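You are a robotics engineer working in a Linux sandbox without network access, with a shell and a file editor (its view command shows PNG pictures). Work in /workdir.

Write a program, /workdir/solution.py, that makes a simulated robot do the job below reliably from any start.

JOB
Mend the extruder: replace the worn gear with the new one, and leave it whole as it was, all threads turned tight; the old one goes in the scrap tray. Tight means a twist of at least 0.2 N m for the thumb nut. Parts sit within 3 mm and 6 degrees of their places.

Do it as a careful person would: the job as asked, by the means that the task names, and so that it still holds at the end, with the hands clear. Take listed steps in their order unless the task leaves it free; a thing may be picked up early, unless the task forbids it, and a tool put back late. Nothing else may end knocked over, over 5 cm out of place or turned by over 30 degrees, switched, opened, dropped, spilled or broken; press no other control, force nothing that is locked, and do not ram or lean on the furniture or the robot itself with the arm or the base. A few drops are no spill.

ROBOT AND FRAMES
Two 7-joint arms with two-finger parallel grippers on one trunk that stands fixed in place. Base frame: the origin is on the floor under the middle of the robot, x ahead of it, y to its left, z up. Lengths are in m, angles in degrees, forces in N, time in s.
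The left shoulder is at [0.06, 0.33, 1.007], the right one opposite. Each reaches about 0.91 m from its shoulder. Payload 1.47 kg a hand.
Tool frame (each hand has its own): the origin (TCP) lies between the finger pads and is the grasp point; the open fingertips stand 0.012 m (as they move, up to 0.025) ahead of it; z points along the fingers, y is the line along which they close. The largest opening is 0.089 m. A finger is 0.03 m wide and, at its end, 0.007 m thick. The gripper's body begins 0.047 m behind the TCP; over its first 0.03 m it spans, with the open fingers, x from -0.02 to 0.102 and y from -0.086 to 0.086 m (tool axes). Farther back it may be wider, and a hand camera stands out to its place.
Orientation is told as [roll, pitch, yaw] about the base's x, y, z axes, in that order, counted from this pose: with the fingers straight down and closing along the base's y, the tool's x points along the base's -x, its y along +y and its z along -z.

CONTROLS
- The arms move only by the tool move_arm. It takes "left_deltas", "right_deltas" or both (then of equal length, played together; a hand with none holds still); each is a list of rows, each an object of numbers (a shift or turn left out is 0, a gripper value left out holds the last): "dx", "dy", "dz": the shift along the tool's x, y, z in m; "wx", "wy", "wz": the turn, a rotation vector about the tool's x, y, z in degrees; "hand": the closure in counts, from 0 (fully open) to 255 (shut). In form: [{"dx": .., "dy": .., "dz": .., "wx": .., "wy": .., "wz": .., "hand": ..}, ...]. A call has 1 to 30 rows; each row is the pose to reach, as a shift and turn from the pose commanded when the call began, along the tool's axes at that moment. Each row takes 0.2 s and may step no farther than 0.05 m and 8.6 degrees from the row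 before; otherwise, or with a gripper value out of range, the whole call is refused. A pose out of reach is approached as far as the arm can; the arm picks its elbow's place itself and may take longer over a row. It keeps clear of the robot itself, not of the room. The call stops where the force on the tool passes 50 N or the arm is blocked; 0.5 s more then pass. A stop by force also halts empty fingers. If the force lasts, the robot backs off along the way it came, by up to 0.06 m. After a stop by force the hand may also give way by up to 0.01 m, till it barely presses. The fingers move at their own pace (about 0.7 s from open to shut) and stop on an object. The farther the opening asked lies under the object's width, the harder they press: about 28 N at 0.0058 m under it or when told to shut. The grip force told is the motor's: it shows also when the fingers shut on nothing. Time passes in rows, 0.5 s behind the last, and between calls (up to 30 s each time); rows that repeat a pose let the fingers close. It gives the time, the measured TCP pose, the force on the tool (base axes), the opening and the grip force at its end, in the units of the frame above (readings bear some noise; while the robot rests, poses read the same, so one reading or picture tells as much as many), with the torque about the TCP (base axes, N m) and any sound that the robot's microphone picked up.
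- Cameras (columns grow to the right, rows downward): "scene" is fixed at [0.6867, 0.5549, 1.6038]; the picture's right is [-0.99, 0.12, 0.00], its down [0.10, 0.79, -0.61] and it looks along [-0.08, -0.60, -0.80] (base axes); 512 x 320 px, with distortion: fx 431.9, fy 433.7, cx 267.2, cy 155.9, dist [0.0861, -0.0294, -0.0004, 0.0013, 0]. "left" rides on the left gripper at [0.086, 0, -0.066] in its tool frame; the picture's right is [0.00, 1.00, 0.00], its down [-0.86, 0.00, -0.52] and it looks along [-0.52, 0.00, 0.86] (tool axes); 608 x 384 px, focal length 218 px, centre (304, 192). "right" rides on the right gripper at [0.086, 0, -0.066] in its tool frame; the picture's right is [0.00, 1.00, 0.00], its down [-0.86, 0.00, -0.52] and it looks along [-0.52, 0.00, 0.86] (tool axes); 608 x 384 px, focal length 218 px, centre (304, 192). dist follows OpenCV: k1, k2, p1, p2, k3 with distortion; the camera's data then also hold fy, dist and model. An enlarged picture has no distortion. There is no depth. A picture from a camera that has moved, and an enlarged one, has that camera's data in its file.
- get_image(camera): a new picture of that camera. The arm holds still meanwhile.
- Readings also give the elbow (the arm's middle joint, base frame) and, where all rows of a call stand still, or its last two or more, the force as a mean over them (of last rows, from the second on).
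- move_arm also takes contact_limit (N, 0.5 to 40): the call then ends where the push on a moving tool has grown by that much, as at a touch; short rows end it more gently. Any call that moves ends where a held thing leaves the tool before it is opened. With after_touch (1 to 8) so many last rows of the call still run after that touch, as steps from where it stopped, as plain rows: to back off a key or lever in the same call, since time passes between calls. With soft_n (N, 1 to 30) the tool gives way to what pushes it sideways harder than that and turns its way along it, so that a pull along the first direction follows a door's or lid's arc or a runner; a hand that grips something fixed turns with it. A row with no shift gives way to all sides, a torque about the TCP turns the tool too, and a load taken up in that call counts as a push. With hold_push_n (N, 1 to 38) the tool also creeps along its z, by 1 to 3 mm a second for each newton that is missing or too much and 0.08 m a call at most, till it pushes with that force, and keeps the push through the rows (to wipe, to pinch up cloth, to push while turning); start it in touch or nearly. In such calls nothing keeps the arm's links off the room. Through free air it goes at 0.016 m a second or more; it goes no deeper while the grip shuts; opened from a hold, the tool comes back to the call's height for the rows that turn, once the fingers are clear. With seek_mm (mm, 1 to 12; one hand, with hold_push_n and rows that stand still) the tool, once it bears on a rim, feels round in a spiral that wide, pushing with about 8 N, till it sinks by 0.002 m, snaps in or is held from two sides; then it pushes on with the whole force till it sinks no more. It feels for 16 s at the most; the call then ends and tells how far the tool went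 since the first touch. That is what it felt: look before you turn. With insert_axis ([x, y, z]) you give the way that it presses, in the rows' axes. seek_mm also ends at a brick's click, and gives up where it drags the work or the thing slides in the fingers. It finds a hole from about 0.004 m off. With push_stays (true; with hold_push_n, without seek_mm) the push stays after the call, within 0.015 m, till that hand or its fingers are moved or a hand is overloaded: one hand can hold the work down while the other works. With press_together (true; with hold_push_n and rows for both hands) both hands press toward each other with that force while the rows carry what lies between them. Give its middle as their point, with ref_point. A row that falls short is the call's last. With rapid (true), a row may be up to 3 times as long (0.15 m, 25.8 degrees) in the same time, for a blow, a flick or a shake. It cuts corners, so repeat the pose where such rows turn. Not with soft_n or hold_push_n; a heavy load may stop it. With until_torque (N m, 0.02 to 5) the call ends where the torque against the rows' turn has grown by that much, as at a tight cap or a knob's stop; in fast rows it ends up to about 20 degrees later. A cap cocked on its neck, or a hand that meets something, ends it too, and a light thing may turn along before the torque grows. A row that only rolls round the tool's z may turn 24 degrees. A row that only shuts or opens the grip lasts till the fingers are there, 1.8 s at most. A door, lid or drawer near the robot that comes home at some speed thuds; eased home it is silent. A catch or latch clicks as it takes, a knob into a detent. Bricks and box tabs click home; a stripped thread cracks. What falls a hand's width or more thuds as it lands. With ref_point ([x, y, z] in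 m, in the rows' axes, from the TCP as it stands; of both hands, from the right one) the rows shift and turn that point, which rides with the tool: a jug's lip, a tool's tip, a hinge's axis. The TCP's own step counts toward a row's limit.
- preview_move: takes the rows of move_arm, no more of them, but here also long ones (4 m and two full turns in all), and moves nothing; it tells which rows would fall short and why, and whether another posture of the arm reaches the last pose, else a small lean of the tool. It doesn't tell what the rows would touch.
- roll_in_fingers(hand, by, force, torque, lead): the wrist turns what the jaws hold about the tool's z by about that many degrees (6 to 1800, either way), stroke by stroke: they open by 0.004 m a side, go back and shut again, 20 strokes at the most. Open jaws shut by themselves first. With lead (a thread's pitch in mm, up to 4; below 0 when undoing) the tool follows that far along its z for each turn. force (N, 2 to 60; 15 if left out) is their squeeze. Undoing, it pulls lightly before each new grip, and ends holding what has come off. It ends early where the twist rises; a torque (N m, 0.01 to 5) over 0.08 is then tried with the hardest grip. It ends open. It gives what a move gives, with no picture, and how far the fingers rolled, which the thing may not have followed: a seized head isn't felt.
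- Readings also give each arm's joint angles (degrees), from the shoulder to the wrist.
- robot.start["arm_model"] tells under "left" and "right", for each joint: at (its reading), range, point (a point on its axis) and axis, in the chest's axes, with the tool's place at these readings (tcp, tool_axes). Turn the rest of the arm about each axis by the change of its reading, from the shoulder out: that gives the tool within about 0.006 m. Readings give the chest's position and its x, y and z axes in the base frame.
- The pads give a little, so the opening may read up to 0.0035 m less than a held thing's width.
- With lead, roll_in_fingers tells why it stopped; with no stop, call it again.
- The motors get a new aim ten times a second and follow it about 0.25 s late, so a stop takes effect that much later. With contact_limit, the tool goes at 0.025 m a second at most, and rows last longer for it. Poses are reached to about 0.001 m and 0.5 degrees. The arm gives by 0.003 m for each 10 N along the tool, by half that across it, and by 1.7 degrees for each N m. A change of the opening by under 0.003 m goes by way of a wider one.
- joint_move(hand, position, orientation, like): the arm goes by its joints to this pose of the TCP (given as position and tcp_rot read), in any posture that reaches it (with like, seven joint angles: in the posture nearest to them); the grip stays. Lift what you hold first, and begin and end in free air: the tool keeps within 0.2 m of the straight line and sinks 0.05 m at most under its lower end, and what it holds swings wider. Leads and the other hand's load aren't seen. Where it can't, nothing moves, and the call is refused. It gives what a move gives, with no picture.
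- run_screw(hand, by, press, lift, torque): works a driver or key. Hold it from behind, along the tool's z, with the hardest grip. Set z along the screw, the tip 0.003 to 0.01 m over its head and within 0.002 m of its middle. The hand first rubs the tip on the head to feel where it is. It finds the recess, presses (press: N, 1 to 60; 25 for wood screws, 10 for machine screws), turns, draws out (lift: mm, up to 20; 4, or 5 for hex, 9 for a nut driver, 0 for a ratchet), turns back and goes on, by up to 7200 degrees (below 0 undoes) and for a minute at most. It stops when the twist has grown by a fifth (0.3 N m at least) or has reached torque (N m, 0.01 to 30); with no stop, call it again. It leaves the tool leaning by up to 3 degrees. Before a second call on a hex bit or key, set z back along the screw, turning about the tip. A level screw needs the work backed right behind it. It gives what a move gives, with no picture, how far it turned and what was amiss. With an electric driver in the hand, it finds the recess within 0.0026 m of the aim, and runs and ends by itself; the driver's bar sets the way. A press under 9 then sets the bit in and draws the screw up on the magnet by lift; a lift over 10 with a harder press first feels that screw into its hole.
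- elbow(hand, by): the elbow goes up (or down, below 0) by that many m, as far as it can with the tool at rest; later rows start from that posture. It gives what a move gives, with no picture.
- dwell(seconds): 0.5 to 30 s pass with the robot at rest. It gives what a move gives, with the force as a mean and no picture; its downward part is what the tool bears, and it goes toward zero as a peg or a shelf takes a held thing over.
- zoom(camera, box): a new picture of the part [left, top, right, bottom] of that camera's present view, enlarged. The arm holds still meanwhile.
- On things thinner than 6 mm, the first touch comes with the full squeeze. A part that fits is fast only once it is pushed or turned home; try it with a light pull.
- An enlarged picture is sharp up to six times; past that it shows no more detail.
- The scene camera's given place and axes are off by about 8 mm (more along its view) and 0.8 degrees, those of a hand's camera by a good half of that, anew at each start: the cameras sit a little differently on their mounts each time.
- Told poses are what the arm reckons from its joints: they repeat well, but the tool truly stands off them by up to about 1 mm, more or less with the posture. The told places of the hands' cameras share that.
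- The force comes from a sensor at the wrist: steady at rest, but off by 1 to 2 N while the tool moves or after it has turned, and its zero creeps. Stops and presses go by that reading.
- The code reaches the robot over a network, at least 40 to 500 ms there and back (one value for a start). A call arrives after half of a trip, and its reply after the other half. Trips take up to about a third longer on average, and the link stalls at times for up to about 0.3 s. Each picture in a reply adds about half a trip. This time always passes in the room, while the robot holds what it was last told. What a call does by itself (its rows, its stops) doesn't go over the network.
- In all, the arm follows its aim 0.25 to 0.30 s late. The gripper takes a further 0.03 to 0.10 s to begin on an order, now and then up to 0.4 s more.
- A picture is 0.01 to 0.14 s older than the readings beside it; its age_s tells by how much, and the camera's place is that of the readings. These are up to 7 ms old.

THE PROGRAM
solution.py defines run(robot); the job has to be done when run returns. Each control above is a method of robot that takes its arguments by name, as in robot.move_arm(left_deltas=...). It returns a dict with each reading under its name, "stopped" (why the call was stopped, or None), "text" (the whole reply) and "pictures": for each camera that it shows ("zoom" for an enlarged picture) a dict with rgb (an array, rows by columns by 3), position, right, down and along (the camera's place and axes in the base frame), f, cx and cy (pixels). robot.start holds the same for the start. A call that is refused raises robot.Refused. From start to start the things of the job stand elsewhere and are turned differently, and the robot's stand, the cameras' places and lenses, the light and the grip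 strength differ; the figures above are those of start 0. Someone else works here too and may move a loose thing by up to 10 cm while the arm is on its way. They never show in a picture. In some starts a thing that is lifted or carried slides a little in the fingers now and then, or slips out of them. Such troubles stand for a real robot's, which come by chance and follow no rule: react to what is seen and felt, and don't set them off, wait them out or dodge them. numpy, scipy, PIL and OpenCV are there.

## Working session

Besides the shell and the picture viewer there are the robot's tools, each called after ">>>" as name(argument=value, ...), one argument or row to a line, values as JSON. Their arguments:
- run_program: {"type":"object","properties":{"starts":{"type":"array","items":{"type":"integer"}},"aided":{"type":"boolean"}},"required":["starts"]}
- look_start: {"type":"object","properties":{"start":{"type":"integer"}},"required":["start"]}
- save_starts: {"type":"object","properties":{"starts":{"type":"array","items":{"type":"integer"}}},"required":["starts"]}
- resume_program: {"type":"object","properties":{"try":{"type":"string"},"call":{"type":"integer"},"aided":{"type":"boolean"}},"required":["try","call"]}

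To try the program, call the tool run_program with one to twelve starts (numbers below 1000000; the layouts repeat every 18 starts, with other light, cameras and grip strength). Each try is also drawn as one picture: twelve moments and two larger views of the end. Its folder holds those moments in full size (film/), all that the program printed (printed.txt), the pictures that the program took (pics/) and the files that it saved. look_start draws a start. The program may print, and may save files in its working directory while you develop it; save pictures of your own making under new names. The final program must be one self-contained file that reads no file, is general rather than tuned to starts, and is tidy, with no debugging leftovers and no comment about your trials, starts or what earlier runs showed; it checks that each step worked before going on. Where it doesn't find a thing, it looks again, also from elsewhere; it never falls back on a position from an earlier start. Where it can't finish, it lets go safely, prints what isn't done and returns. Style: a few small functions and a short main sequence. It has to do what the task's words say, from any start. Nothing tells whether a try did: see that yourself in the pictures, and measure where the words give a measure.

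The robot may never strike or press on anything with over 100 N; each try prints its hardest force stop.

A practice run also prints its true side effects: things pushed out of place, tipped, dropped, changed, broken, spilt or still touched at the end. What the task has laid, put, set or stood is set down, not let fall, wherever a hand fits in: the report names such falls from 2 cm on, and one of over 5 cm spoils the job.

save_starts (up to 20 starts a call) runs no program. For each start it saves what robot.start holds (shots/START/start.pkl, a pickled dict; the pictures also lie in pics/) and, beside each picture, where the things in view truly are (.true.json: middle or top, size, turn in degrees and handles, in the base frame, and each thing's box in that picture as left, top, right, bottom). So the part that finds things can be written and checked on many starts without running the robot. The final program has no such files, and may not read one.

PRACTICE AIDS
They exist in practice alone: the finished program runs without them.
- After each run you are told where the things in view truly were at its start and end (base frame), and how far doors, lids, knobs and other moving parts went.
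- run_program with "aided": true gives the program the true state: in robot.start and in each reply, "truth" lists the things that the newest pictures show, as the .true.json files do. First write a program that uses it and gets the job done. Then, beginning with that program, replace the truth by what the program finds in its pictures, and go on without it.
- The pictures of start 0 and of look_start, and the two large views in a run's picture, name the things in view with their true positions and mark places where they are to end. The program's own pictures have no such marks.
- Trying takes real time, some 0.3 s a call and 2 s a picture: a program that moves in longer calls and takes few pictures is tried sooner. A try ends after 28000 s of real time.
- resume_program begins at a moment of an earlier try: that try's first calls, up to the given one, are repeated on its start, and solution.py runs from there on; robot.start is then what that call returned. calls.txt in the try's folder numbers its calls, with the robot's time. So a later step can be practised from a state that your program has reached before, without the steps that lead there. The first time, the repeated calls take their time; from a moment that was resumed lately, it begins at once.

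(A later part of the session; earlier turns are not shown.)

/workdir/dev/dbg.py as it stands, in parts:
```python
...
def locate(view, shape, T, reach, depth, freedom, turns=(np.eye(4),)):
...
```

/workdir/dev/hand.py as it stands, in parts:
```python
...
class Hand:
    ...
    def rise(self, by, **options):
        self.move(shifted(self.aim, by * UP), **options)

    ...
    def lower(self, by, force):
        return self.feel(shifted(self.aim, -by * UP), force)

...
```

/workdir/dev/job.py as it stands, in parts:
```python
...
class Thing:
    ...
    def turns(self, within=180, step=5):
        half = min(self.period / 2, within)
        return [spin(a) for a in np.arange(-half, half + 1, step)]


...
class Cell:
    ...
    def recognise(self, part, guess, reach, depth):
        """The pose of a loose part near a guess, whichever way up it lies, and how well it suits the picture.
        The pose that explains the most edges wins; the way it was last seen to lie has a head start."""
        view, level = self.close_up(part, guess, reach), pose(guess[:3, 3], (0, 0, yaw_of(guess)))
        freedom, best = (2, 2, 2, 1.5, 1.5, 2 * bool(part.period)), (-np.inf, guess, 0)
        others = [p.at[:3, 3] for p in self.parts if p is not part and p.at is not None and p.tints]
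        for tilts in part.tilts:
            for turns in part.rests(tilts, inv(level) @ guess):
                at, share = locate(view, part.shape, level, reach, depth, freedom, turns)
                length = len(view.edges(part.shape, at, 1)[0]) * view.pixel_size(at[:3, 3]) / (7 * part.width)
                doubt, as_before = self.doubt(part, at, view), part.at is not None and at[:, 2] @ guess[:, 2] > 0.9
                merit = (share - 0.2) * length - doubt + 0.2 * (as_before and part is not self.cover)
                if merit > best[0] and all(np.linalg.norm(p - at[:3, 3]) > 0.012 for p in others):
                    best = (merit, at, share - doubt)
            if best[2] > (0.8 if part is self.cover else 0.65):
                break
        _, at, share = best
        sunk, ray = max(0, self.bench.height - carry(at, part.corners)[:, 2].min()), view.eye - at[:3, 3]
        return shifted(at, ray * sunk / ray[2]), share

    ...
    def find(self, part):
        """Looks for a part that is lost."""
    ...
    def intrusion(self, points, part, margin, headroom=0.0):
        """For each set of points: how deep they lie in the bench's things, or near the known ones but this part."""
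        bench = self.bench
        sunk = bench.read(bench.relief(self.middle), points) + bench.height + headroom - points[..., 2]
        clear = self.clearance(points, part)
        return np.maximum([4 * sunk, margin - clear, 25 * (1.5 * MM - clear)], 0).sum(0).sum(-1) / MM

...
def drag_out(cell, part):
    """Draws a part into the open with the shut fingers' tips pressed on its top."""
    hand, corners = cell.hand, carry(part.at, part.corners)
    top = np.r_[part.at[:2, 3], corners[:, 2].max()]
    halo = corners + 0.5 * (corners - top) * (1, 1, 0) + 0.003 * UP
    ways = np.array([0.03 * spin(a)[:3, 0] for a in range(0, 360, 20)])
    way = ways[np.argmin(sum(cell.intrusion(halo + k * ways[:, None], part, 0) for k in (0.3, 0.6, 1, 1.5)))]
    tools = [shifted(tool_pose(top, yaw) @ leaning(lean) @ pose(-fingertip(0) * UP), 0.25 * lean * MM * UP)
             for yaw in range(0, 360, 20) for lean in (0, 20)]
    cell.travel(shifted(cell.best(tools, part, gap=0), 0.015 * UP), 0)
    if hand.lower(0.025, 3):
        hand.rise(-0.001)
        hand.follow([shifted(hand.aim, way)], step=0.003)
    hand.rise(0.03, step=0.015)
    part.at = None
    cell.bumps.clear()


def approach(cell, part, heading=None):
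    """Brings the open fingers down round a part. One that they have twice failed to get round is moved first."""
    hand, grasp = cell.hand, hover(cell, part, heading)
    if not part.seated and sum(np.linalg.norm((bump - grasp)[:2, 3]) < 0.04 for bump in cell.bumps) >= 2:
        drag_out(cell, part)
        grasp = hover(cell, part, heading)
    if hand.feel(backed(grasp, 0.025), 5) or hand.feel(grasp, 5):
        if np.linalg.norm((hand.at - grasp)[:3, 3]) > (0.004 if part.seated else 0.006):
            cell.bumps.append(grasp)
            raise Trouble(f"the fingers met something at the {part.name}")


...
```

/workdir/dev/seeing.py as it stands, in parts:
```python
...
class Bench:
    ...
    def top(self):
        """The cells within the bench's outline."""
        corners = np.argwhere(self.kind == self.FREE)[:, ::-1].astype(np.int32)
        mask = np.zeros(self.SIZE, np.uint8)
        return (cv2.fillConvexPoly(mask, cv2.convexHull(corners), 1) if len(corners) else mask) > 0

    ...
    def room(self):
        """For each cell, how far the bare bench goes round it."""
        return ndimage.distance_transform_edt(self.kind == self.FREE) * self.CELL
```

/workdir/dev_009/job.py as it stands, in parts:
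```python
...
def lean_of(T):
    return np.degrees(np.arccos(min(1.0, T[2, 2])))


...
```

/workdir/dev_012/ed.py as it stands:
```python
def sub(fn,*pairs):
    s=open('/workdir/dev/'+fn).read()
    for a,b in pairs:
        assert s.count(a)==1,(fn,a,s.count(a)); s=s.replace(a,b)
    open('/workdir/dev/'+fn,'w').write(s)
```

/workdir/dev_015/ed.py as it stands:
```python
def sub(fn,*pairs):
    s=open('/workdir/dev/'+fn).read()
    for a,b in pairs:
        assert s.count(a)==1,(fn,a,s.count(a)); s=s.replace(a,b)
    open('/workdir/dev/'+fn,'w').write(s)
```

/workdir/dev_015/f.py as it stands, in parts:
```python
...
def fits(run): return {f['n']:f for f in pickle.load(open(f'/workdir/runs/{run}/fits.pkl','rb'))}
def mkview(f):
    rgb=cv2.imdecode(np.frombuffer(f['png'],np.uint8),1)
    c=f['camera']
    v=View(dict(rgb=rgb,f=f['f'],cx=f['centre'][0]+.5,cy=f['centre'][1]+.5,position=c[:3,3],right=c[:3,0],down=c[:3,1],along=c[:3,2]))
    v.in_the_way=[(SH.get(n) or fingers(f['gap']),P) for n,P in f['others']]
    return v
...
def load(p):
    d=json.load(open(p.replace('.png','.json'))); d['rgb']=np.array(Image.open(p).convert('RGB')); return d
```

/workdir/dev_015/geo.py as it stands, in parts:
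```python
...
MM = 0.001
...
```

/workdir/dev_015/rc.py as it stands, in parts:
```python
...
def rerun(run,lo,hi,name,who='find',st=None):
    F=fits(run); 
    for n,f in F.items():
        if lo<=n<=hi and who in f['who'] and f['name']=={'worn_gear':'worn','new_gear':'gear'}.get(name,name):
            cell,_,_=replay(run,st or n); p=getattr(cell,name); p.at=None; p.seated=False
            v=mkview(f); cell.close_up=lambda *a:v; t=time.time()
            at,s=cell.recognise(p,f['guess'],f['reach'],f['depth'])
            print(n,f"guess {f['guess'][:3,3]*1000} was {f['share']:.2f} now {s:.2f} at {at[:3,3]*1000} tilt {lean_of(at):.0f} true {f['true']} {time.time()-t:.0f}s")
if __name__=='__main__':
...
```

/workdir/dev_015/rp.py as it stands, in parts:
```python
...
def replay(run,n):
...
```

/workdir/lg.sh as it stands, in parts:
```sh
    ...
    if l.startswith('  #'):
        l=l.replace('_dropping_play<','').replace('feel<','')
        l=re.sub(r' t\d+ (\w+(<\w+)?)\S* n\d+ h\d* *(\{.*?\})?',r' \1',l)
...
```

```bash
cd /workdir; grep -E "^  #(3[6-9][0-9]) " runs/017_start131/log.txt | sed -E 's/_dropping_play<//; s/ t[0-9]+ / /; s/\{[^}]*\}//; s/STOP.*/STOP/; s/ +/ /g' | cut -c1-140 | tail -32; grep -E "^FIT #3[5-9]" runs/017_start131/log.txt | cut -c1-200 | sed -E 's/moved.*true/true/'
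```

```text
 #362 grip<regrip_nut<tig n2 h142 p[670.5 -43.7 860.5] r[-0.2, 0.1, 70.4] F[3.5, -1.1, -0.1] Mz0.02 gap39.1
 #363 roll<regrip_nut<tig n14 h p[670.5 -43.4 859.6] r[-0.3, -0.1, -19.5] F[-0.4, 0.3, -0.3] Mz0.0 gap39.1
 #365 regrip_nut<tighten_ n1 h p[670.5 -44.3 859.9] r[-0.2, -0.1, -19.8] F[-0.2, 0.1, -0.3] Mz0.0 gap39.1
 #366 grip<close_on<regri n2 h255 p[670.5 -44.1 859.8] r[-0.2, -0.1, -19.8] F[0.2, 0.3, 0.0] Mz0.0 gap24.0
 #367 roll<turn_nut<tight n14 h p[671.1 -46.7 859. ] r[0.0, 0.2, 69.7] F[2.9, -4.2, 0.2] Mz0.03 gap24.0
 #368 grip<regrip_nut<tig n2 h142 p[670.5 -44.4 859. ] r[-0.1, 0.2, 70.2] F[3.6, -1.2, -0.2] Mz0.02 gap39.1
 #369 roll<regrip_nut<tig n14 h p[670.6 -43.9 859.9] r[-0.2, -0.1, -19.5] F[0.1, -0.2, 0.2] Mz0.0 gap39.1
 #371 regrip_nut<tighten_ n1 h p[671.1 -45.6 858.5] r[-0.2, -0.1, -19.8] F[-0.7, 0.2, -0.3] Mz0.01 gap39.1
 #372 grip<close_on<regri n2 h255 p[671.1 -45.3 858.7] r[-0.2, -0.1, -19.7] F[0.1, 0.5, 0.1] Mz0.01 gap24.0
 #373 rise<twist_home n1 h p[671.2 -45.3 858.7] r[-0.2, -0.1, -19.8] F[-3.0, -0.8, 5.6] Mz0.01 gap24.0
 #374 roll<turn_nut<<gene n15 h p[671.3 -45.2 858.6] r[-0.3, -0.2, -64.6] F[0.7, -2.8, 6.1] Mz0.03 gap24.0
 #375 roll<turn_nut<<gene n15 h p[671.5 -45.3 858.4] r[-0.1, -0.1, -109.7] F[0.5, -1.6, 5.8] Mz0.04 gap24.0
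 #376 roll<turn_nut<<gene n15 h p[671.5 -45.4 858.3] r[0.0, 0.2, -154.7] F[1.1, -0.7, 4.8] Mz0.04 gap24.0
 #377 roll<turn_nut<<gene n15 h p[671.5 -45.6 858.1] r[-0.1, 0.2, 160.4] F[0.5, -0.3, 4.9] Mz0.03 gap24.0
 #378 roll<turn_nut<<gene n15 h p[671.6 -45.9 858. ] r[-0.1, 0.1, 115.3] F[-0.7, 0.7, 4.9] Mz0.02 gap24.0
 #379 rise<twist_home n1 h p[671.5 -45.9 858. ] r[-0.1, 0.1, 115.2] F[2.1, 1.7, -0.1] Mz0.01 gap24.0
 #380 grip<regrip_nut<tig n2 h142 p[670.6 -45.7 858.2] r[-0.1, 0.1, 115.2] F[-1.4, 0.3, 0.0] Mz0.0 gap39.1
 #381 roll<regrip_nut<tig n12 h p[670.8 -45.3 858. ] r[-0.2, 0.3, -19.7] F[-7.8, 2.8, -0.5] Mz-0.04 gap39.1
 #383 regrip_nut<tighten_ n1 h p[671. -45.3 858.5] r[-0.2, 0.2, -20.0] F[-7.6, 2.9, -0.6] Mz-0.03 gap39.1
 #384 grip<close_on<regri n2 h255 p[671. -45.4 858.6] r[-0.2, 0.2, -20.0] F[-7.6, 2.8, -0.4] Mz-0.03 gap24.0
 #385 rise<twist_home n1 h p[671. -45.3 858.6] r[-0.2, 0.2, -20.0] F[-10.3, 1.5, 5.2] Mz-0.03 gap24.0
 #386 roll<turn_nut<<gene n15 h p[671.4 -44.8 858.1] r[-0.2, 0.3, -64.6] F[2.8, -1.1, 5.1] Mz0.05 gap24.0
 #387 roll<turn_nut<<gene n15 h p[671.9 -44.7 858. ] r[0.0, 0.1, -106.5] F[2.5, -0.6, 0.4] Mz-0.07 gap24.0 STOP
 #388 rise<twist_home n1 h p[671.9 -44.7 858. ] r[0.0, 0.1, -106.4] F[-0.2, -1.7, 5.6] Mz-0.04 gap24.0
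 #389 roll<turn_nut<twist n1 h p[671.9 -44.8 858. ] r[0.0, 0.1, -108.6] F[0.7, -1.9, 4.9] Mz0.15 gap24.0
 #390 roll<turn_nut<twist n1 h p[671.9 -44.8 858. ] r[0.1, 0.2, -111.7] F[1.2, -2.6, 5.1] Mz0.16 gap24.0
 #391 roll<turn_nut<twist n1 h p[671.9 -44.7 857.9] r[0.1, 0.2, -114.5] F[0.9, -2.7, 5.6] Mz0.25 gap24.0
 #392 roll<turn_nut<twist n1 h p[671.9 -44.7 857.9] r[0.2, 0.1, -117.6] F[0.5, -2.3, 5.8] Mz0.3 gap24.0
 #393 grip<tighten_nut<sc n2 h142 p[671.9 -44.7 857.9] r[0.3, 0.1, -117.8] F[3.2, -1.0, 0.0] Mz0.01 gap39.1
 #394 rise<tighten_nut n3 h p[671.9 -44.7 889. ] r[-0.1, 0.1, -118.3] F[2.9, -0.8, -0.1] Mz0.02 gap39.1
 #397 grip<withdraw<logge n2 h108 p[671.8 -44.7 889.4] r[-0.1, 0.1, -118.3] F[3.1, -0.8, -0.1] Mz0.01 gap51.2
 #398 travel<withdraw<log n4 h p[672. -44.7 989.5] r[-0.1, 0.1, -118.3] F[3.2, -0.7, -0.4] Mz0.01 gap51.2
FIT #36 nut sight<regrip_nut<undo_nut share 0.97 at [670.7 -43.4 838.3] yaw 136.4 lean 0.0 true ([0.671, -0.043, 0.838], 136.0, 0) cpu 0.7 bias [-0.5  0.
FIT #352 nut sight<regrip_nut<tighten_nut share 0.96 at [670.6 -42.7 840.8] yaw 47.7 lean 0.0 true ([0.671, -0.044, 0.84], 137.0, 0) cpu 0.7 bias [-0.3  0.9
FIT #358 nut sight<regrip_nut<tighten_nut share 0.95 at [670.4 -42.9 840. ] yaw 137.4 lean 0.0 true ([0.671, -0.044, 0.839], -133.0, 0) cpu 0.6 bias [-0.
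FIT #364 nut sight<regrip_nut<tighten_nut share 0.99 at [670.5 -43.8 839.3] yaw -132.3 lean 0.0 true ([0.671, -0.045, 0.839], -43.0, 0) cpu 0.6 bias [-0.
FIT #370 nut sight<regrip_nut<tighten_nut share 0.98 at [670.5 -44.8 838.1] yaw -42.4 lean 0.0 true ([0.671, -0.046, 0.838], 47.0, 0) cpu 0.5 bias [-0.7 
FIT #382 nut sight<regrip_nut<tighten_nut share 0.97 at [670.6 -44.7 837.6] yaw 92.7 lean 0.0 true ([0.671, -0.046, 0.837], -177.0, 0) cpu 0.6 bias [-0.4  0
FIT #395 extruder sight_extruder<check_seated<tighten_nut share 0.91 at [642.6 -47.9 800.3] yaw -136.7 lean 0.0 true ([0.642, -0.05, 0.788], -137.0, 0
FIT #396 nut sight<check_seated<tighten_nut share 0.99 at [671.8 -43.9 837.5] yaw -4.2 lean 0.0 true ([0.671, -0.046, 0.837], 86.0, 0) cpu 0.7 bias [-0.2
```

```bash
cd /workdir/dev; cp job.py /tmp/job_before.py; python3 - <<'EOF'
from ed import sub
sub('job.py',
('''        freedom, best = (2, 2, 2, 1.5, 1.5, 2 * bool(part.period)), (-np.inf, guess, 0)
''','''        best = (-np.inf, guess, 0)
'''),
('''                at, share = locate(view, part.shape, level, reach, depth, freedom, turns)
''','''                tips = 0 if part is self.cover and abs(turns[0][2, 2]) > 0.99 else 1.5
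                freedom = (2, 2, 2, tips, tips, 2 * bool(part.period))
                at, share = locate(view, part.shape, level, reach, depth, freedom, turns)
'''))
EOF
cat > t22.py <<'EOF'
from rp import *
import time
for a in sys.argv[1:]:
    run,n=a.split(':'); n=int(n); f=fits(run)[n]
    cell,_,_=replay(run,n); p=cell.cover; p.at=None if 'find' in f['who'] else f['guess']; p.seated=False
    v=mkview(f); cell.close_up=lambda *a:v; t=time.time()
    at,s=cell.recognise(p,f['guess'],f['reach'],f['depth'])
    print(a,f"was {f['share']:.2f} now {s:.2f} at {at[:3,3]*1000} tilt {lean_of(at):.0f} true {f['true']} {time.time()-t:.0f}s")
EOF
python3 t22.py 017_start131:128 017_start131:138 017_start131:148 017_start131:124 017_start127:132 017_start127:146 017_start130:112 017_start129:128 017_start120:137 017_start121:138 016_start6:234 016_start3:219 016_start3:223 016_start7:234 016_start10:134 016_start10:141 017_start128:250
```

```text
017_start131:128 was 0.72 now 0.83 at [586.   35.2 744.3] tilt 180 true ([0.586, 0.034, 0.744], -105.0, 180) 6s
017_start131:138 was 0.70 now 0.77 at [586.2  35.3 744.3] tilt 180 true ([0.586, 0.034, 0.744], -105.0, 180) 15s
017_start131:148 was 0.69 now 0.80 at [586.1  35.3 744.3] tilt 180 true ([0.586, 0.034, 0.744], -105.0, 180) 13s
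017_start131:124 was 0.95 now 0.94 at [585.1  35.2 744.3] tilt 180 true ([0.586, 0.034, 0.744], -105.0, 180) 5s
017_start127:132 was 0.90 now 0.90 at [473.1  54.2 751. ] tilt 11 true ([0.473, 0.052, 0.751], -172.0, 11) 5s
017_start127:146 was 0.87 now 0.87 at [473.1  54.2 750.9] tilt 11 true ([0.474, 0.052, 0.751], -172.0, 10) 5s
017_start130:112 was 0.58 now 0.42 at [615.7  86.7 828.9] tilt 92 true ([0.534, 0.104, 0.752], -100.0, 169) 12s
017_start129:128 was 0.85 now 0.85 at [645.2 142.1 750.9] tilt 166 true ([0.644, 0.144, 0.752], -169.0, 166) 4s
017_start120:137 was 0.67 now 0.41 at [487.6  16.5 835.4] tilt 149 true ([0.488, 0.02, 0.826], -90.0, 0) 11s
017_start121:138 was 0.90 now 0.85 at [534.5 -11.7 830.6] tilt 7 true ([0.536, -0.012, 0.826], -134.0, 0) 4s
016_start6:234 was 0.55 now 0.55 at [579.2 -13.2 827.9] tilt 92 true ([0.515, 0.109, 0.744], -125.0, 0) 11s
016_start3:219 was 0.86 now 0.86 at [576.1  50.2 752.6] tilt 18 true ([0.576, 0.049, 0.753], -142.0, 18) 4s
016_start3:223 was 0.89 now 0.88 at [576.2  47.7 752.6] tilt 18 true ([0.576, 0.049, 0.753], -142.0, 18) 4s
016_start7:234 was 0.92 now 0.92 at [357.7   8.7 751.4] tilt 14 true ([0.356, 0.011, 0.751], -104.0, 12) 4s
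016_start10:134 was 0.47 now 0.28 at [321.2 156.1 754.8] tilt 12 true ([0.314, 0.149, 0.744], 67.0, 180) 12s
016_start10:141 was 0.99 now 0.99 at [316.7 146.6 743.9] tilt 180 true ([0.314, 0.149, 0.744], 67.0, 180) 4s
017_start128:250 was 0.88 now 0.88 at [532.4 118.3 765.1] tilt 90 true ([0.532, 0.117, 0.766], -166.0, 90) 11s
```

```bash
cd /workdir/dev; python3 - <<'EOF'
from ed import sub
sub('job.py',
('''    way = ways[np.argmin(sum(cell.intrusion(halo + k * ways[:, None], part, 0) for k in (0.3, 0.6, 1, 1.5)))]
''','''    blocked = sum(cell.intrusion(halo + k * ways[:, None], part, 0) for k in (0.3, 0.6, 1, 1.5))
    way = ways[np.argmin(blocked + ways @ part.at[:3, 2] / MM)]
'''),
('''    if hand.lower(0.025, 3):
        hand.rise(-0.001)''','''    if hand.lower(0.017 + top[2] - part.at[2, 3], 3):
        hand.rise(-0.001)'''),
('''    """Draws a part into the open with the shut fingers' tips pressed on its top."""''',
 '''    """Draws a part into the open with the shut fingers' tips pressed on its top. One that is on edge tips over,
    face up if there is room."""'''),
('''    """Brings the open fingers down round a part. One that they have twice failed to get round is moved first."""
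''','''    """Brings the open fingers down round a part. One that they have twice failed to get round is moved first,
    and so is the cover if it stands on a long edge."""
    cell.find(part)
    if part is cell.cover and abs(part.at[2, 1]) > 0.6:
        drag_out(cell, part)
'''))
EOF
cat x3.py | head -30; grep -n "#23[2-5]\|#250\|#251" ../runs/017_start128/log.txt | cut -c1-150 | head; sed -n '232,238p' ../runs/017_start128/calls.txt | cut -c1-150; python3 -c "
import pickle;s=pickle.load(open('/workdir/shots/2/start.pkl','rb'));print(s['chest position'],s['arm_model']['left']['point'][0],s['arm_model']['right']['point'][0])"
```

```text
def run(robot):
    import pickle
    L, R = Hand(robot, "left"), Hand(robot, "right")
    cam = np.eye(4)
    cam[:3, :3] = np.c_[(-1, 0, 0), (0, 0, -1), (0, -1, 0)]
    cam[:3, 3] = (0.5, 0.27, 1.05)
    goal = cam @ inv(MOUNT)
    for c in (cam, cam @ spin(180), cam @ spin(90), cam @ spin(-90)):
        try:
            g = c @ inv(MOUNT)
            o = Rotation.from_matrix((g @ FINGERS_DOWN)[:3, :3]).as_euler("xyz", degrees=True)
            R.unfold(tool_pose((0.5, -0.17, 0.95), 180))
            L.read(robot.joint_move(hand="left", position=g[:3, 3].tolist(), orientation=o.tolist()))
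            L.aim = L.at
            break
        except robot.Refused as e:
            print(e)
    out = []
    for yaw, gap in ((180, 0.04), (90, 0.04), (270, 0.04), (90, 0.066)):
        R.move(tool_pose((0.5, -0.17, 0.95), yaw), gap=gap)
        R.grip(gap)
        v = L.look_at(carry(R.at, (0, 0, -0.10)), 0.16)
        out.append(dict(rgb=v.rgb, camera=v.camera, f=v.f, centre=v.centre, tool=R.at, gap=R.gap))
    pickle.dump(out, open("grip.pkl", "wb"))
275:FIT #232 cover sight_held<lift<lift<take share 0.87 at [561.  195.9 760.2] yaw -120.0 lean 0.7 moved [ 0.7  0.6 -0.5] intool [-0.3  0.  20.2] true
277:  #233 t424 _dropping_play<travel<line_up<fit n13 h  p[607.3  58.4 878.5] r[-0.1, 0.4, 45.3] F[0.0, 0.1, -0.4] Mz-0.01 gap64.0
278:  #234 t426 _dropping_play<grip<_dropping_play n2 h255  p[606.9  58.  878.2] r[-0.2, 0.4, 45.2] F[0.1, 0.1, -0.3] Mz0.0 gap0.0
281:  #235 t427 _dropping_play<grip<back_off<attem n2 h221  p[606.9  58.  878.2] r[-0.2, 0.4, 45.2] F[-0.1, 0.0, -0.2] Mz0.0 gap12.0
399:FIT #250 cover find<hover<approach share 0.30 at [529.1 123.4 742.8] yaw 18.0 lean 5.7 moved [-2.9  3.4  0. ] intool [-82.5  62.1 245.3] true ([0.
400:FIT #250 cover find<hover<approach share 0.37 at [534.2 107.7 768.7] yaw 16.1 lean 177.1 moved [  2.2 -12.3  25.9] intool [-65.9  60.8 219.6] true
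401:FIT #250 cover find<hover<approach share 0.38 at [523.6 138.3 723.3] yaw 20.4 lean 14.3 moved [ -8.4  18.3 -19.5] intool [-98.4  64.  264.8] true 
402:FIT #250 cover find<hover<approach share 0.34 at [536.8 107.8 767.9] yaw 21.7 lean 16.4 moved [  4.8 -12.2  25. ] intool [-65.4  58.2 220.4] true 
403:FIT #250 cover find<hover<approach share 0.43 at [536.8 103.3 773.5] yaw -162.2 lean 163.8 moved [  4.8 -16.7  30.7] intool [-61.   59.3 214.7] tr
404:FIT #250 cover find<hover<approach share 0.64 at [518.5 152.2 704.5] yaw -158.2 lean 158.2 moved [-13.5  32.2 -38.4] intool [-113.2   65.7  283.5]
232 417.2 s zoom
233 424.1 s move_arm
234 425.5 s move_arm
235 426.7 s move_arm
236 429.1 s move_arm
237 429.9 s move_arm
238 432.3 s move_arm
[0.0001, 0.0001, 1.0069] [0.06, 0.33, 0.0] [0.06, -0.33, 0.0]
```

```bash
cd /workdir; ls dev; wc -l dev/*.py; cat dev/build.sh
```

```text
C1.npy
build.sh
dbg.py
ds.py
ed.py
ev1.py
ev1far.py
ev2.py
ev3.py
ev4.py
ev5.py
f.py
f010.py
geo.py
hand.py
head.py
job.py
job_010.py
mp.py
rc.py
rp.py
seeing.py
solution_008.py
t1.py
t10.py
t11.py
t12.py
t13.py
t14.py
t15.py
t16.py
t17.py
t18.py
t19.py
t2.py
t20.py
t21.py
t22.py
t3.py
t4.py
t5.py
t6.py
t7.py
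t8.py
t9.py
util.py
v1.py
v2.py
x1.py
x2.py
x3.py
    92 dev/dbg.py
    14 dev/ds.py
     5 dev/ed.py
    31 dev/ev1.py
    31 dev/ev1far.py
    30 dev/ev2.py
    13 dev/ev3.py
    16 dev/ev4.py
     8 dev/ev5.py
    25 dev/f.py
    25 dev/f010.py
   277 dev/geo.py
   192 dev/hand.py
     5 dev/head.py
   848 dev/job.py
   699 dev/job_010.py
    17 dev/mp.py
    12 dev/rc.py
    19 dev/rp.py
   103 dev/seeing.py
  1074 dev/solution_008.py
    15 dev/t1.py
    17 dev/t10.py
    25 dev/t11.py
    34 dev/t12.py
    19 dev/t13.py
    10 dev/t14.py
    14 dev/t15.py
    14 dev/t16.py
    30 dev/t17.py
    19 dev/t18.py
    16 dev/t19.py
    25 dev/t2.py
    10 dev/t20.py
    15 dev/t21.py
     8 dev/t22.py
    17 dev/t3.py
    27 dev/t4.py
    28 dev/t5.py
    17 dev/t6.py
    20 dev/t7.py
    13 dev/t8.py
    13 dev/t9.py
    52 dev/util.py
    12 dev/v1.py
     7 dev/v2.py
    11 dev/x1.py
   100 dev/x2.py
    26 dev/x3.py
  4150 total
#!/bin/bash
cd /workdir/dev; cat head.py geo.py seeing.py hand.py job.py "$@" > ../solution.py; python3 -c "import ast;ast.parse(open('/workdir/solution.py').read())" && wc -l ../solution.py
```

```bash
cd /workdir/dev; cat head.py geo.py
```

```text
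"""Mends the extruder: nut off, cover off, worn gear to the scrap tray, new gear on, cover on, nut tight.

One arm does the work. Things are spotted by colour and then measured by laying their edges on
enlarged pictures of the hand's camera, anew before every grasp and every fitting.
"""
from collections import deque

import cv2
import numpy as np
from scipy import ndimage
from scipy.spatial.transform import Rotation

MM = 0.001
UP = np.array([0.0, 0.0, 1.0])


# ---------------------------------------------------------------- poses (4 x 4 matrices)

def pose(position=(0, 0, 0), turn=(0, 0, 0)):
    """A pose from a position and a rotation vector in degrees."""
    T = np.eye(4)
    T[:3, :3] = Rotation.from_rotvec(turn, degrees=True).as_matrix()
    T[:3, 3] = position
    return T


def shifted(T, by):
    return pose(by) @ T


def backed(T, by):
    """A tool's pose drawn back along its fingers."""
    return T @ pose((0, 0, -by))


def spin(degrees):
    return pose(turn=(0, 0, degrees))


def leaning(degrees):
    """A turn about y. On the tool, one above 0 raises the camera's side."""
    return pose(turn=(0, degrees, 0))


def lean_of(T):
    return np.degrees(np.arccos(np.clip(T[2, 2], -1, 1)))


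def turn_of(T):
    return Rotation.from_matrix(T[:3, :3]).as_rotvec(degrees=True)


def angle_between(A, B):
    return np.linalg.norm(turn_of(inv(A) @ B))


def yaw_of(T):
    return np.degrees(np.arctan2(-T[0, 1], T[1, 1]))


def wrap(angle, period=360):
    return (angle + period / 2) % period - period / 2


def carry(T, points):
    return np.asarray(points, float) @ T[:3, :3].T + T[:3, 3]


inv = np.linalg.inv
FINGERS_DOWN = leaning(180)


def tool_pose(position, yaw):
    return pose(position, (0, 0, yaw)) @ FINGERS_DOWN


def straight_down(T):
    return tool_pose(T[:3, 3], yaw_of(T))


# ---------------------------------------------------------------- shapes, given in mm

class Prism:
    """A convex outline drawn out along z. A clear one hides nothing, a blank one shows no edges."""

    def __init__(self, outline, z0, z1, clear=False, blank=False):
        outline, n = np.array(outline, float) * MM, len(outline)
        low, high = (np.c_[outline, np.full(n, z * MM)] for z in (z0, z1))
        side = np.roll(low, -1, 0) - low
        outward = np.cross(side, UP) / np.linalg.norm(side, axis=1, keepdims=True)
        self.normals = np.r_[outward, [-UP, UP]]
        self.offsets = np.r_[(outward * low).sum(1), -z0 * MM, z1 * MM]
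        k = np.arange(n)
        self.starts = np.r_[low, high, low]
        self.spans = np.r_[side, side, high - low]
        self.faces = np.c_[np.r_[k, k, k], np.r_[[n] * n, [n + 1] * n, (k - 1) % n]]
        self.smooth = np.r_[[clear] * 2 * n, [clear or n > 8] * n]
        self.clear, self.blank = clear, blank

    def edges(self, eye, spacing):
        """Points on the edges that face the eye, and their directions."""
        facing = (self.normals @ eye > self.offsets)[self.faces].sum(1)
        shown = (facing == 1) | ((facing == 2) & ~self.smooth)
        starts, spans = self.starts[shown], self.spans[shown]
        lengths = np.linalg.norm(spans, axis=1)
        ends = np.cumsum(lengths)
        along = np.arange(spacing / 2, ends[-1], spacing)
        k = np.searchsorted(ends, along)
        part = 1 - (ends[k] - along) / lengths[k]
        return starts[k] + spans[k] * part[:, None], spans[k] / lengths[k, None]

    def distance(self, points):
        return (points @ self.normals.T - self.offsets).max(-1)

    def hides(self, eye, points):
        rate = (points - eye) @ self.normals.T + 1e-12
        t = (self.offsets - 0.05 * MM - self.normals @ eye) / rate
        return np.where(rate < 0, t, 0).max(1) < np.where(rate > 0, t, 1).min(1)


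def disc(radius, z0, z1, at=(0, 0), sides=32, **kind):
    a = np.arange(sides) * 2 * np.pi / sides
    return Prism(np.c_[np.cos(a), np.sin(a)] * radius + at, z0, z1, **kind)


def block(length, width, z0, z1, at=(0, 0), rounded=0, **kind):
    a = np.radians([90 * k + step for k in range(4) for step in ((0, 30, 60, 90) if rounded else (45,))])
    corners = np.repeat([(1, 1), (-1, 1), (-1, -1), (1, -1)], len(a) // 4, 0)
    outline = corners * (length / 2 - rounded, width / 2 - rounded) + np.c_[np.cos(a), np.sin(a)] * rounded
    return Prism(outline + at, z0, z1, **kind)


# ---------------------------------------------------------------- pictures

class View:
    """A picture with its camera's pose, and what is known to stand in the way in it."""

    def __init__(self, picture, correction=np.eye(4)):
        self.rgb, self.f = picture["rgb"], picture["f"]
        self.centre = np.array([picture["cx"], picture["cy"]]) - 0.5
        told = pose(picture["position"])
        axes = np.c_[picture["right"], picture["down"], picture["along"]]
        told[:3, :3] = Rotation.from_matrix(axes).as_matrix()
        self.camera = told @ correction
        self.eye = self.camera[:3, 3]
        self.in_the_way, self.slopes = [], {}
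        self.gain = np.ones(self.rgb.shape[:2] + (1,), np.float32)

    def pixels(self, points):
        p = (np.asarray(points) - self.eye) @ self.camera[:3, :3]
        return self.f * p[..., :2] / np.maximum(p[..., 2:], 1e-3) + self.centre

    def on_level(self, pixels, height):
        """Where the rays through these pixels meet the level plane of that height."""
        flat = (np.asarray(pixels, float) - self.centre) / self.f
        rays = np.concatenate([flat, np.ones_like(flat[..., :1])], -1) @ self.camera[:3, :3].T
        return self.eye + rays * (height - self.eye[2]) / rays[..., 2:]

    def pixel_size(self, point):
        return (point - self.eye) @ self.camera[:3, 2] / self.f

    def edges(self, shape, T, spacing=4):
        """The shape's visible edge points and directions, in its own frame."""
        eye = carry(inv(T), self.eye)
        spacing *= self.pixel_size(T[:3, 3])
        points, along = map(np.concatenate, zip(*(p.edges(eye, spacing) for p in shape if not p.blank)))
        uv = self.pixels(carry(T, points))
        seen = ((uv > 3) & (uv < np.array(self.rgb.shape[1::-1]) - 4)).all(1)
        for other, place in [(shape, T)] + self.in_the_way:
            for prism in other:
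                if not prism.clear:
                    seen &= ~prism.hides(carry(inv(place), self.eye), carry(inv(place) @ T, points))
        return points[seen], along[seen]

    def normals(self, points, along):
        t = self.pixels(points + 1e-4 * along) - self.pixels(points)
        return t[..., ::-1] * (1, -1) / (np.linalg.norm(t, axis=-1, keepdims=True) + 1e-9)

    def gradients(self, blur):
        if blur not in self.slopes:
            soft = cv2.GaussianBlur(np.log(self.rgb.astype(np.float32) + 25), (0, 0), 0.7)
            slopes = [np.gradient(soft, axis=k) * self.gain * 2.5 * blur for k in (1, 0)]
            self.slopes[blur] = [cv2.GaussianBlur(g, (0, 0), np.sqrt(blur ** 2 - 0.5)) for g in slopes]
        return self.slopes[blur]

    def bring_out_faint_edges(self, but=False):
        """For a clear thing: raises the contrast, and blanks the edges of what is known to lie behind it."""
        blank = np.zeros(self.rgb.shape[:2], bool) | but
        for shape, T in self.in_the_way:
            u, v = self.pixels(carry(T, self.edges(shape, T, spacing=1)[0])).round().astype(int).T
            blank[v, u] = True
        self.gain = np.float32(2.5) * ~ndimage.binary_dilation(blank, iterations=4)[..., None]

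    def hidden(self):
        """The pixels that the known things cover."""
        mask = np.zeros(self.rgb.shape[:2], np.uint8)
        for shape, T in self.in_the_way:
            for prism in shape:
                corners = np.clip(self.pixels(carry(T, prism.starts)), -5000, 5000)
                cv2.fillConvexPoly(mask, cv2.convexHull(corners.round().astype(np.int32)), 1)
        return ndimage.binary_dilation(mask, iterations=2)


def sample(image, uv):
    uv = uv.astype(np.float32)
    return cv2.remap(image, uv[..., 0], uv[..., 1], cv2.INTER_LINEAR)


def sharpness(gradients, uv, normals):
    """How clearly an edge runs across these normals at these pixels, from 0 to 1."""
    gx, gy = (sample(g, uv) for g in gradients)
    nx, ny = normals[..., :1].astype(np.float32), normals[..., 1:].astype(np.float32)
    across = np.linalg.norm(gx * nx + gy * ny, axis=-1)
    along = np.linalg.norm(gx * ny - gy * nx, axis=-1)
    step = np.maximum(across - along, 0)
    return step / (step + 0.15)


def search(view, shape, T, shifts, blur):
    """The shift of T that lays the shape's edges best on the picture's: its score and the pose."""
    points, along = view.edges(shape, T, spacing=8)
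    if len(points) < 10:
        return 0.0, T
    points, along = carry(T, points), along @ T[:3, :3].T
    uv = view.pixels(points + shifts[:, None])
    score = sharpness(view.gradients(blur), uv, view.normals(points, along)).mean(1)
    return score.max(), shifted(T, shifts[score.argmax()])


def refine(view, shape, T, freedom):
    """Draws a shape's edges onto the picture's. freedom: the likely error of T along (mm) and about
    (degrees) its own axes. Gives the pose and the share of the edges that were found."""
    start, gradients = T, view.gradients(1.0)
    scale = np.r_[[MM] * 3, [1] * 3] * freedom
    change, steps = np.zeros(6), np.arange(-12, 12.1, 0.5)
    moved = lambda c: start @ pose((c * scale)[:3], (c * scale)[3:])
    for width in (5, 4, 3, 2, 1.5, 1, 1, 0.8):
        points, along = view.edges(shape, T)
        if len(points) < 10:
            return start, 0.0
        uv = view.pixels(carry(T, points))
        normals = view.normals(carry(T, points), along @ T[:3, :3].T)
        edge = sharpness(gradients, uv[:, None] + steps[:, None] * normals[:, None], normals[:, None])
        peak = (edge == ndimage.maximum_filter1d(edge, 5, axis=1)) * edge ** 2
        slope = np.stack([((view.pixels(carry(moved(change + 0.01 * e), points)) - uv) * normals).sum(1) * 100
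                          for e in np.eye(6)], 1)
        step = np.zeros(6)
        for _ in range(4):
            pull = peak * np.exp(-0.5 * ((steps - (slope @ step)[:, None]) / width) ** 2)
            pull /= pull.sum(1, keepdims=True) + 0.04
            stiffness = slope.T * pull.sum(1) @ slope
            prior = 4 * width ** 2
            step = np.linalg.solve(stiffness + prior * np.eye(6), slope.T @ (pull @ steps) - prior * change)
        change = change + step
        T = moved(change)
    found = peak[:, np.abs(steps) <= 1.5].max(1) > 0.08
    counted = found | (sample(view.gain, uv[None])[0] > 0)
    unhidden = len(shape[0].edges(carry(inv(T), view.eye), 4 * view.pixel_size(T[:3, 3]))[0])
    return T, found.sum() / max(counted.sum(), 0.4 * unhidden)


def locate(view, shape, T, reach, depth, freedom, turns=(np.eye(4),)):
    """Searches round T, by reach on the level and by depth along the line of sight, in each of the turns."""
    ray = T[:3, 3] - view.eye
    distance, pixel = np.linalg.norm(ray), view.pixel_size(T[:3, 3])
    radius = max(np.linalg.norm(prism.starts[:, :2], axis=1).max() for prism in shape)
    starts = [T @ turn for turn in turns]
    if shape[0].clear:
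        view.bring_out_faint_edges()
    while True:
        blur = max(2.0, reach / pixel / 10)
        step = 1.5 * blur * pixel
        stride = step * distance / radius
        level = np.linspace(-reach, reach, 2 * int(np.ceil(reach / step)) + 1)
        deep = np.linspace(-depth, depth, 2 * int(np.ceil(depth / stride)) + 1)
        x, y, d = np.array(np.meshgrid(level, level, deep)).reshape(3, -1)
        shifts = np.c_[x, y, 0 * x] + d[:, None] * ray / distance
        starts = [best for _, best in sorted((search(view, shape, start, shifts, blur) for start in starts),
                                             key=lambda found: -found[0])[:3]]
        if blur == 2.0:
            return max((refine(view, shape, start, freedom) for start in starts), key=lambda found: found[1])
        reach, depth = 1.5 * step, min(depth, stride)
```

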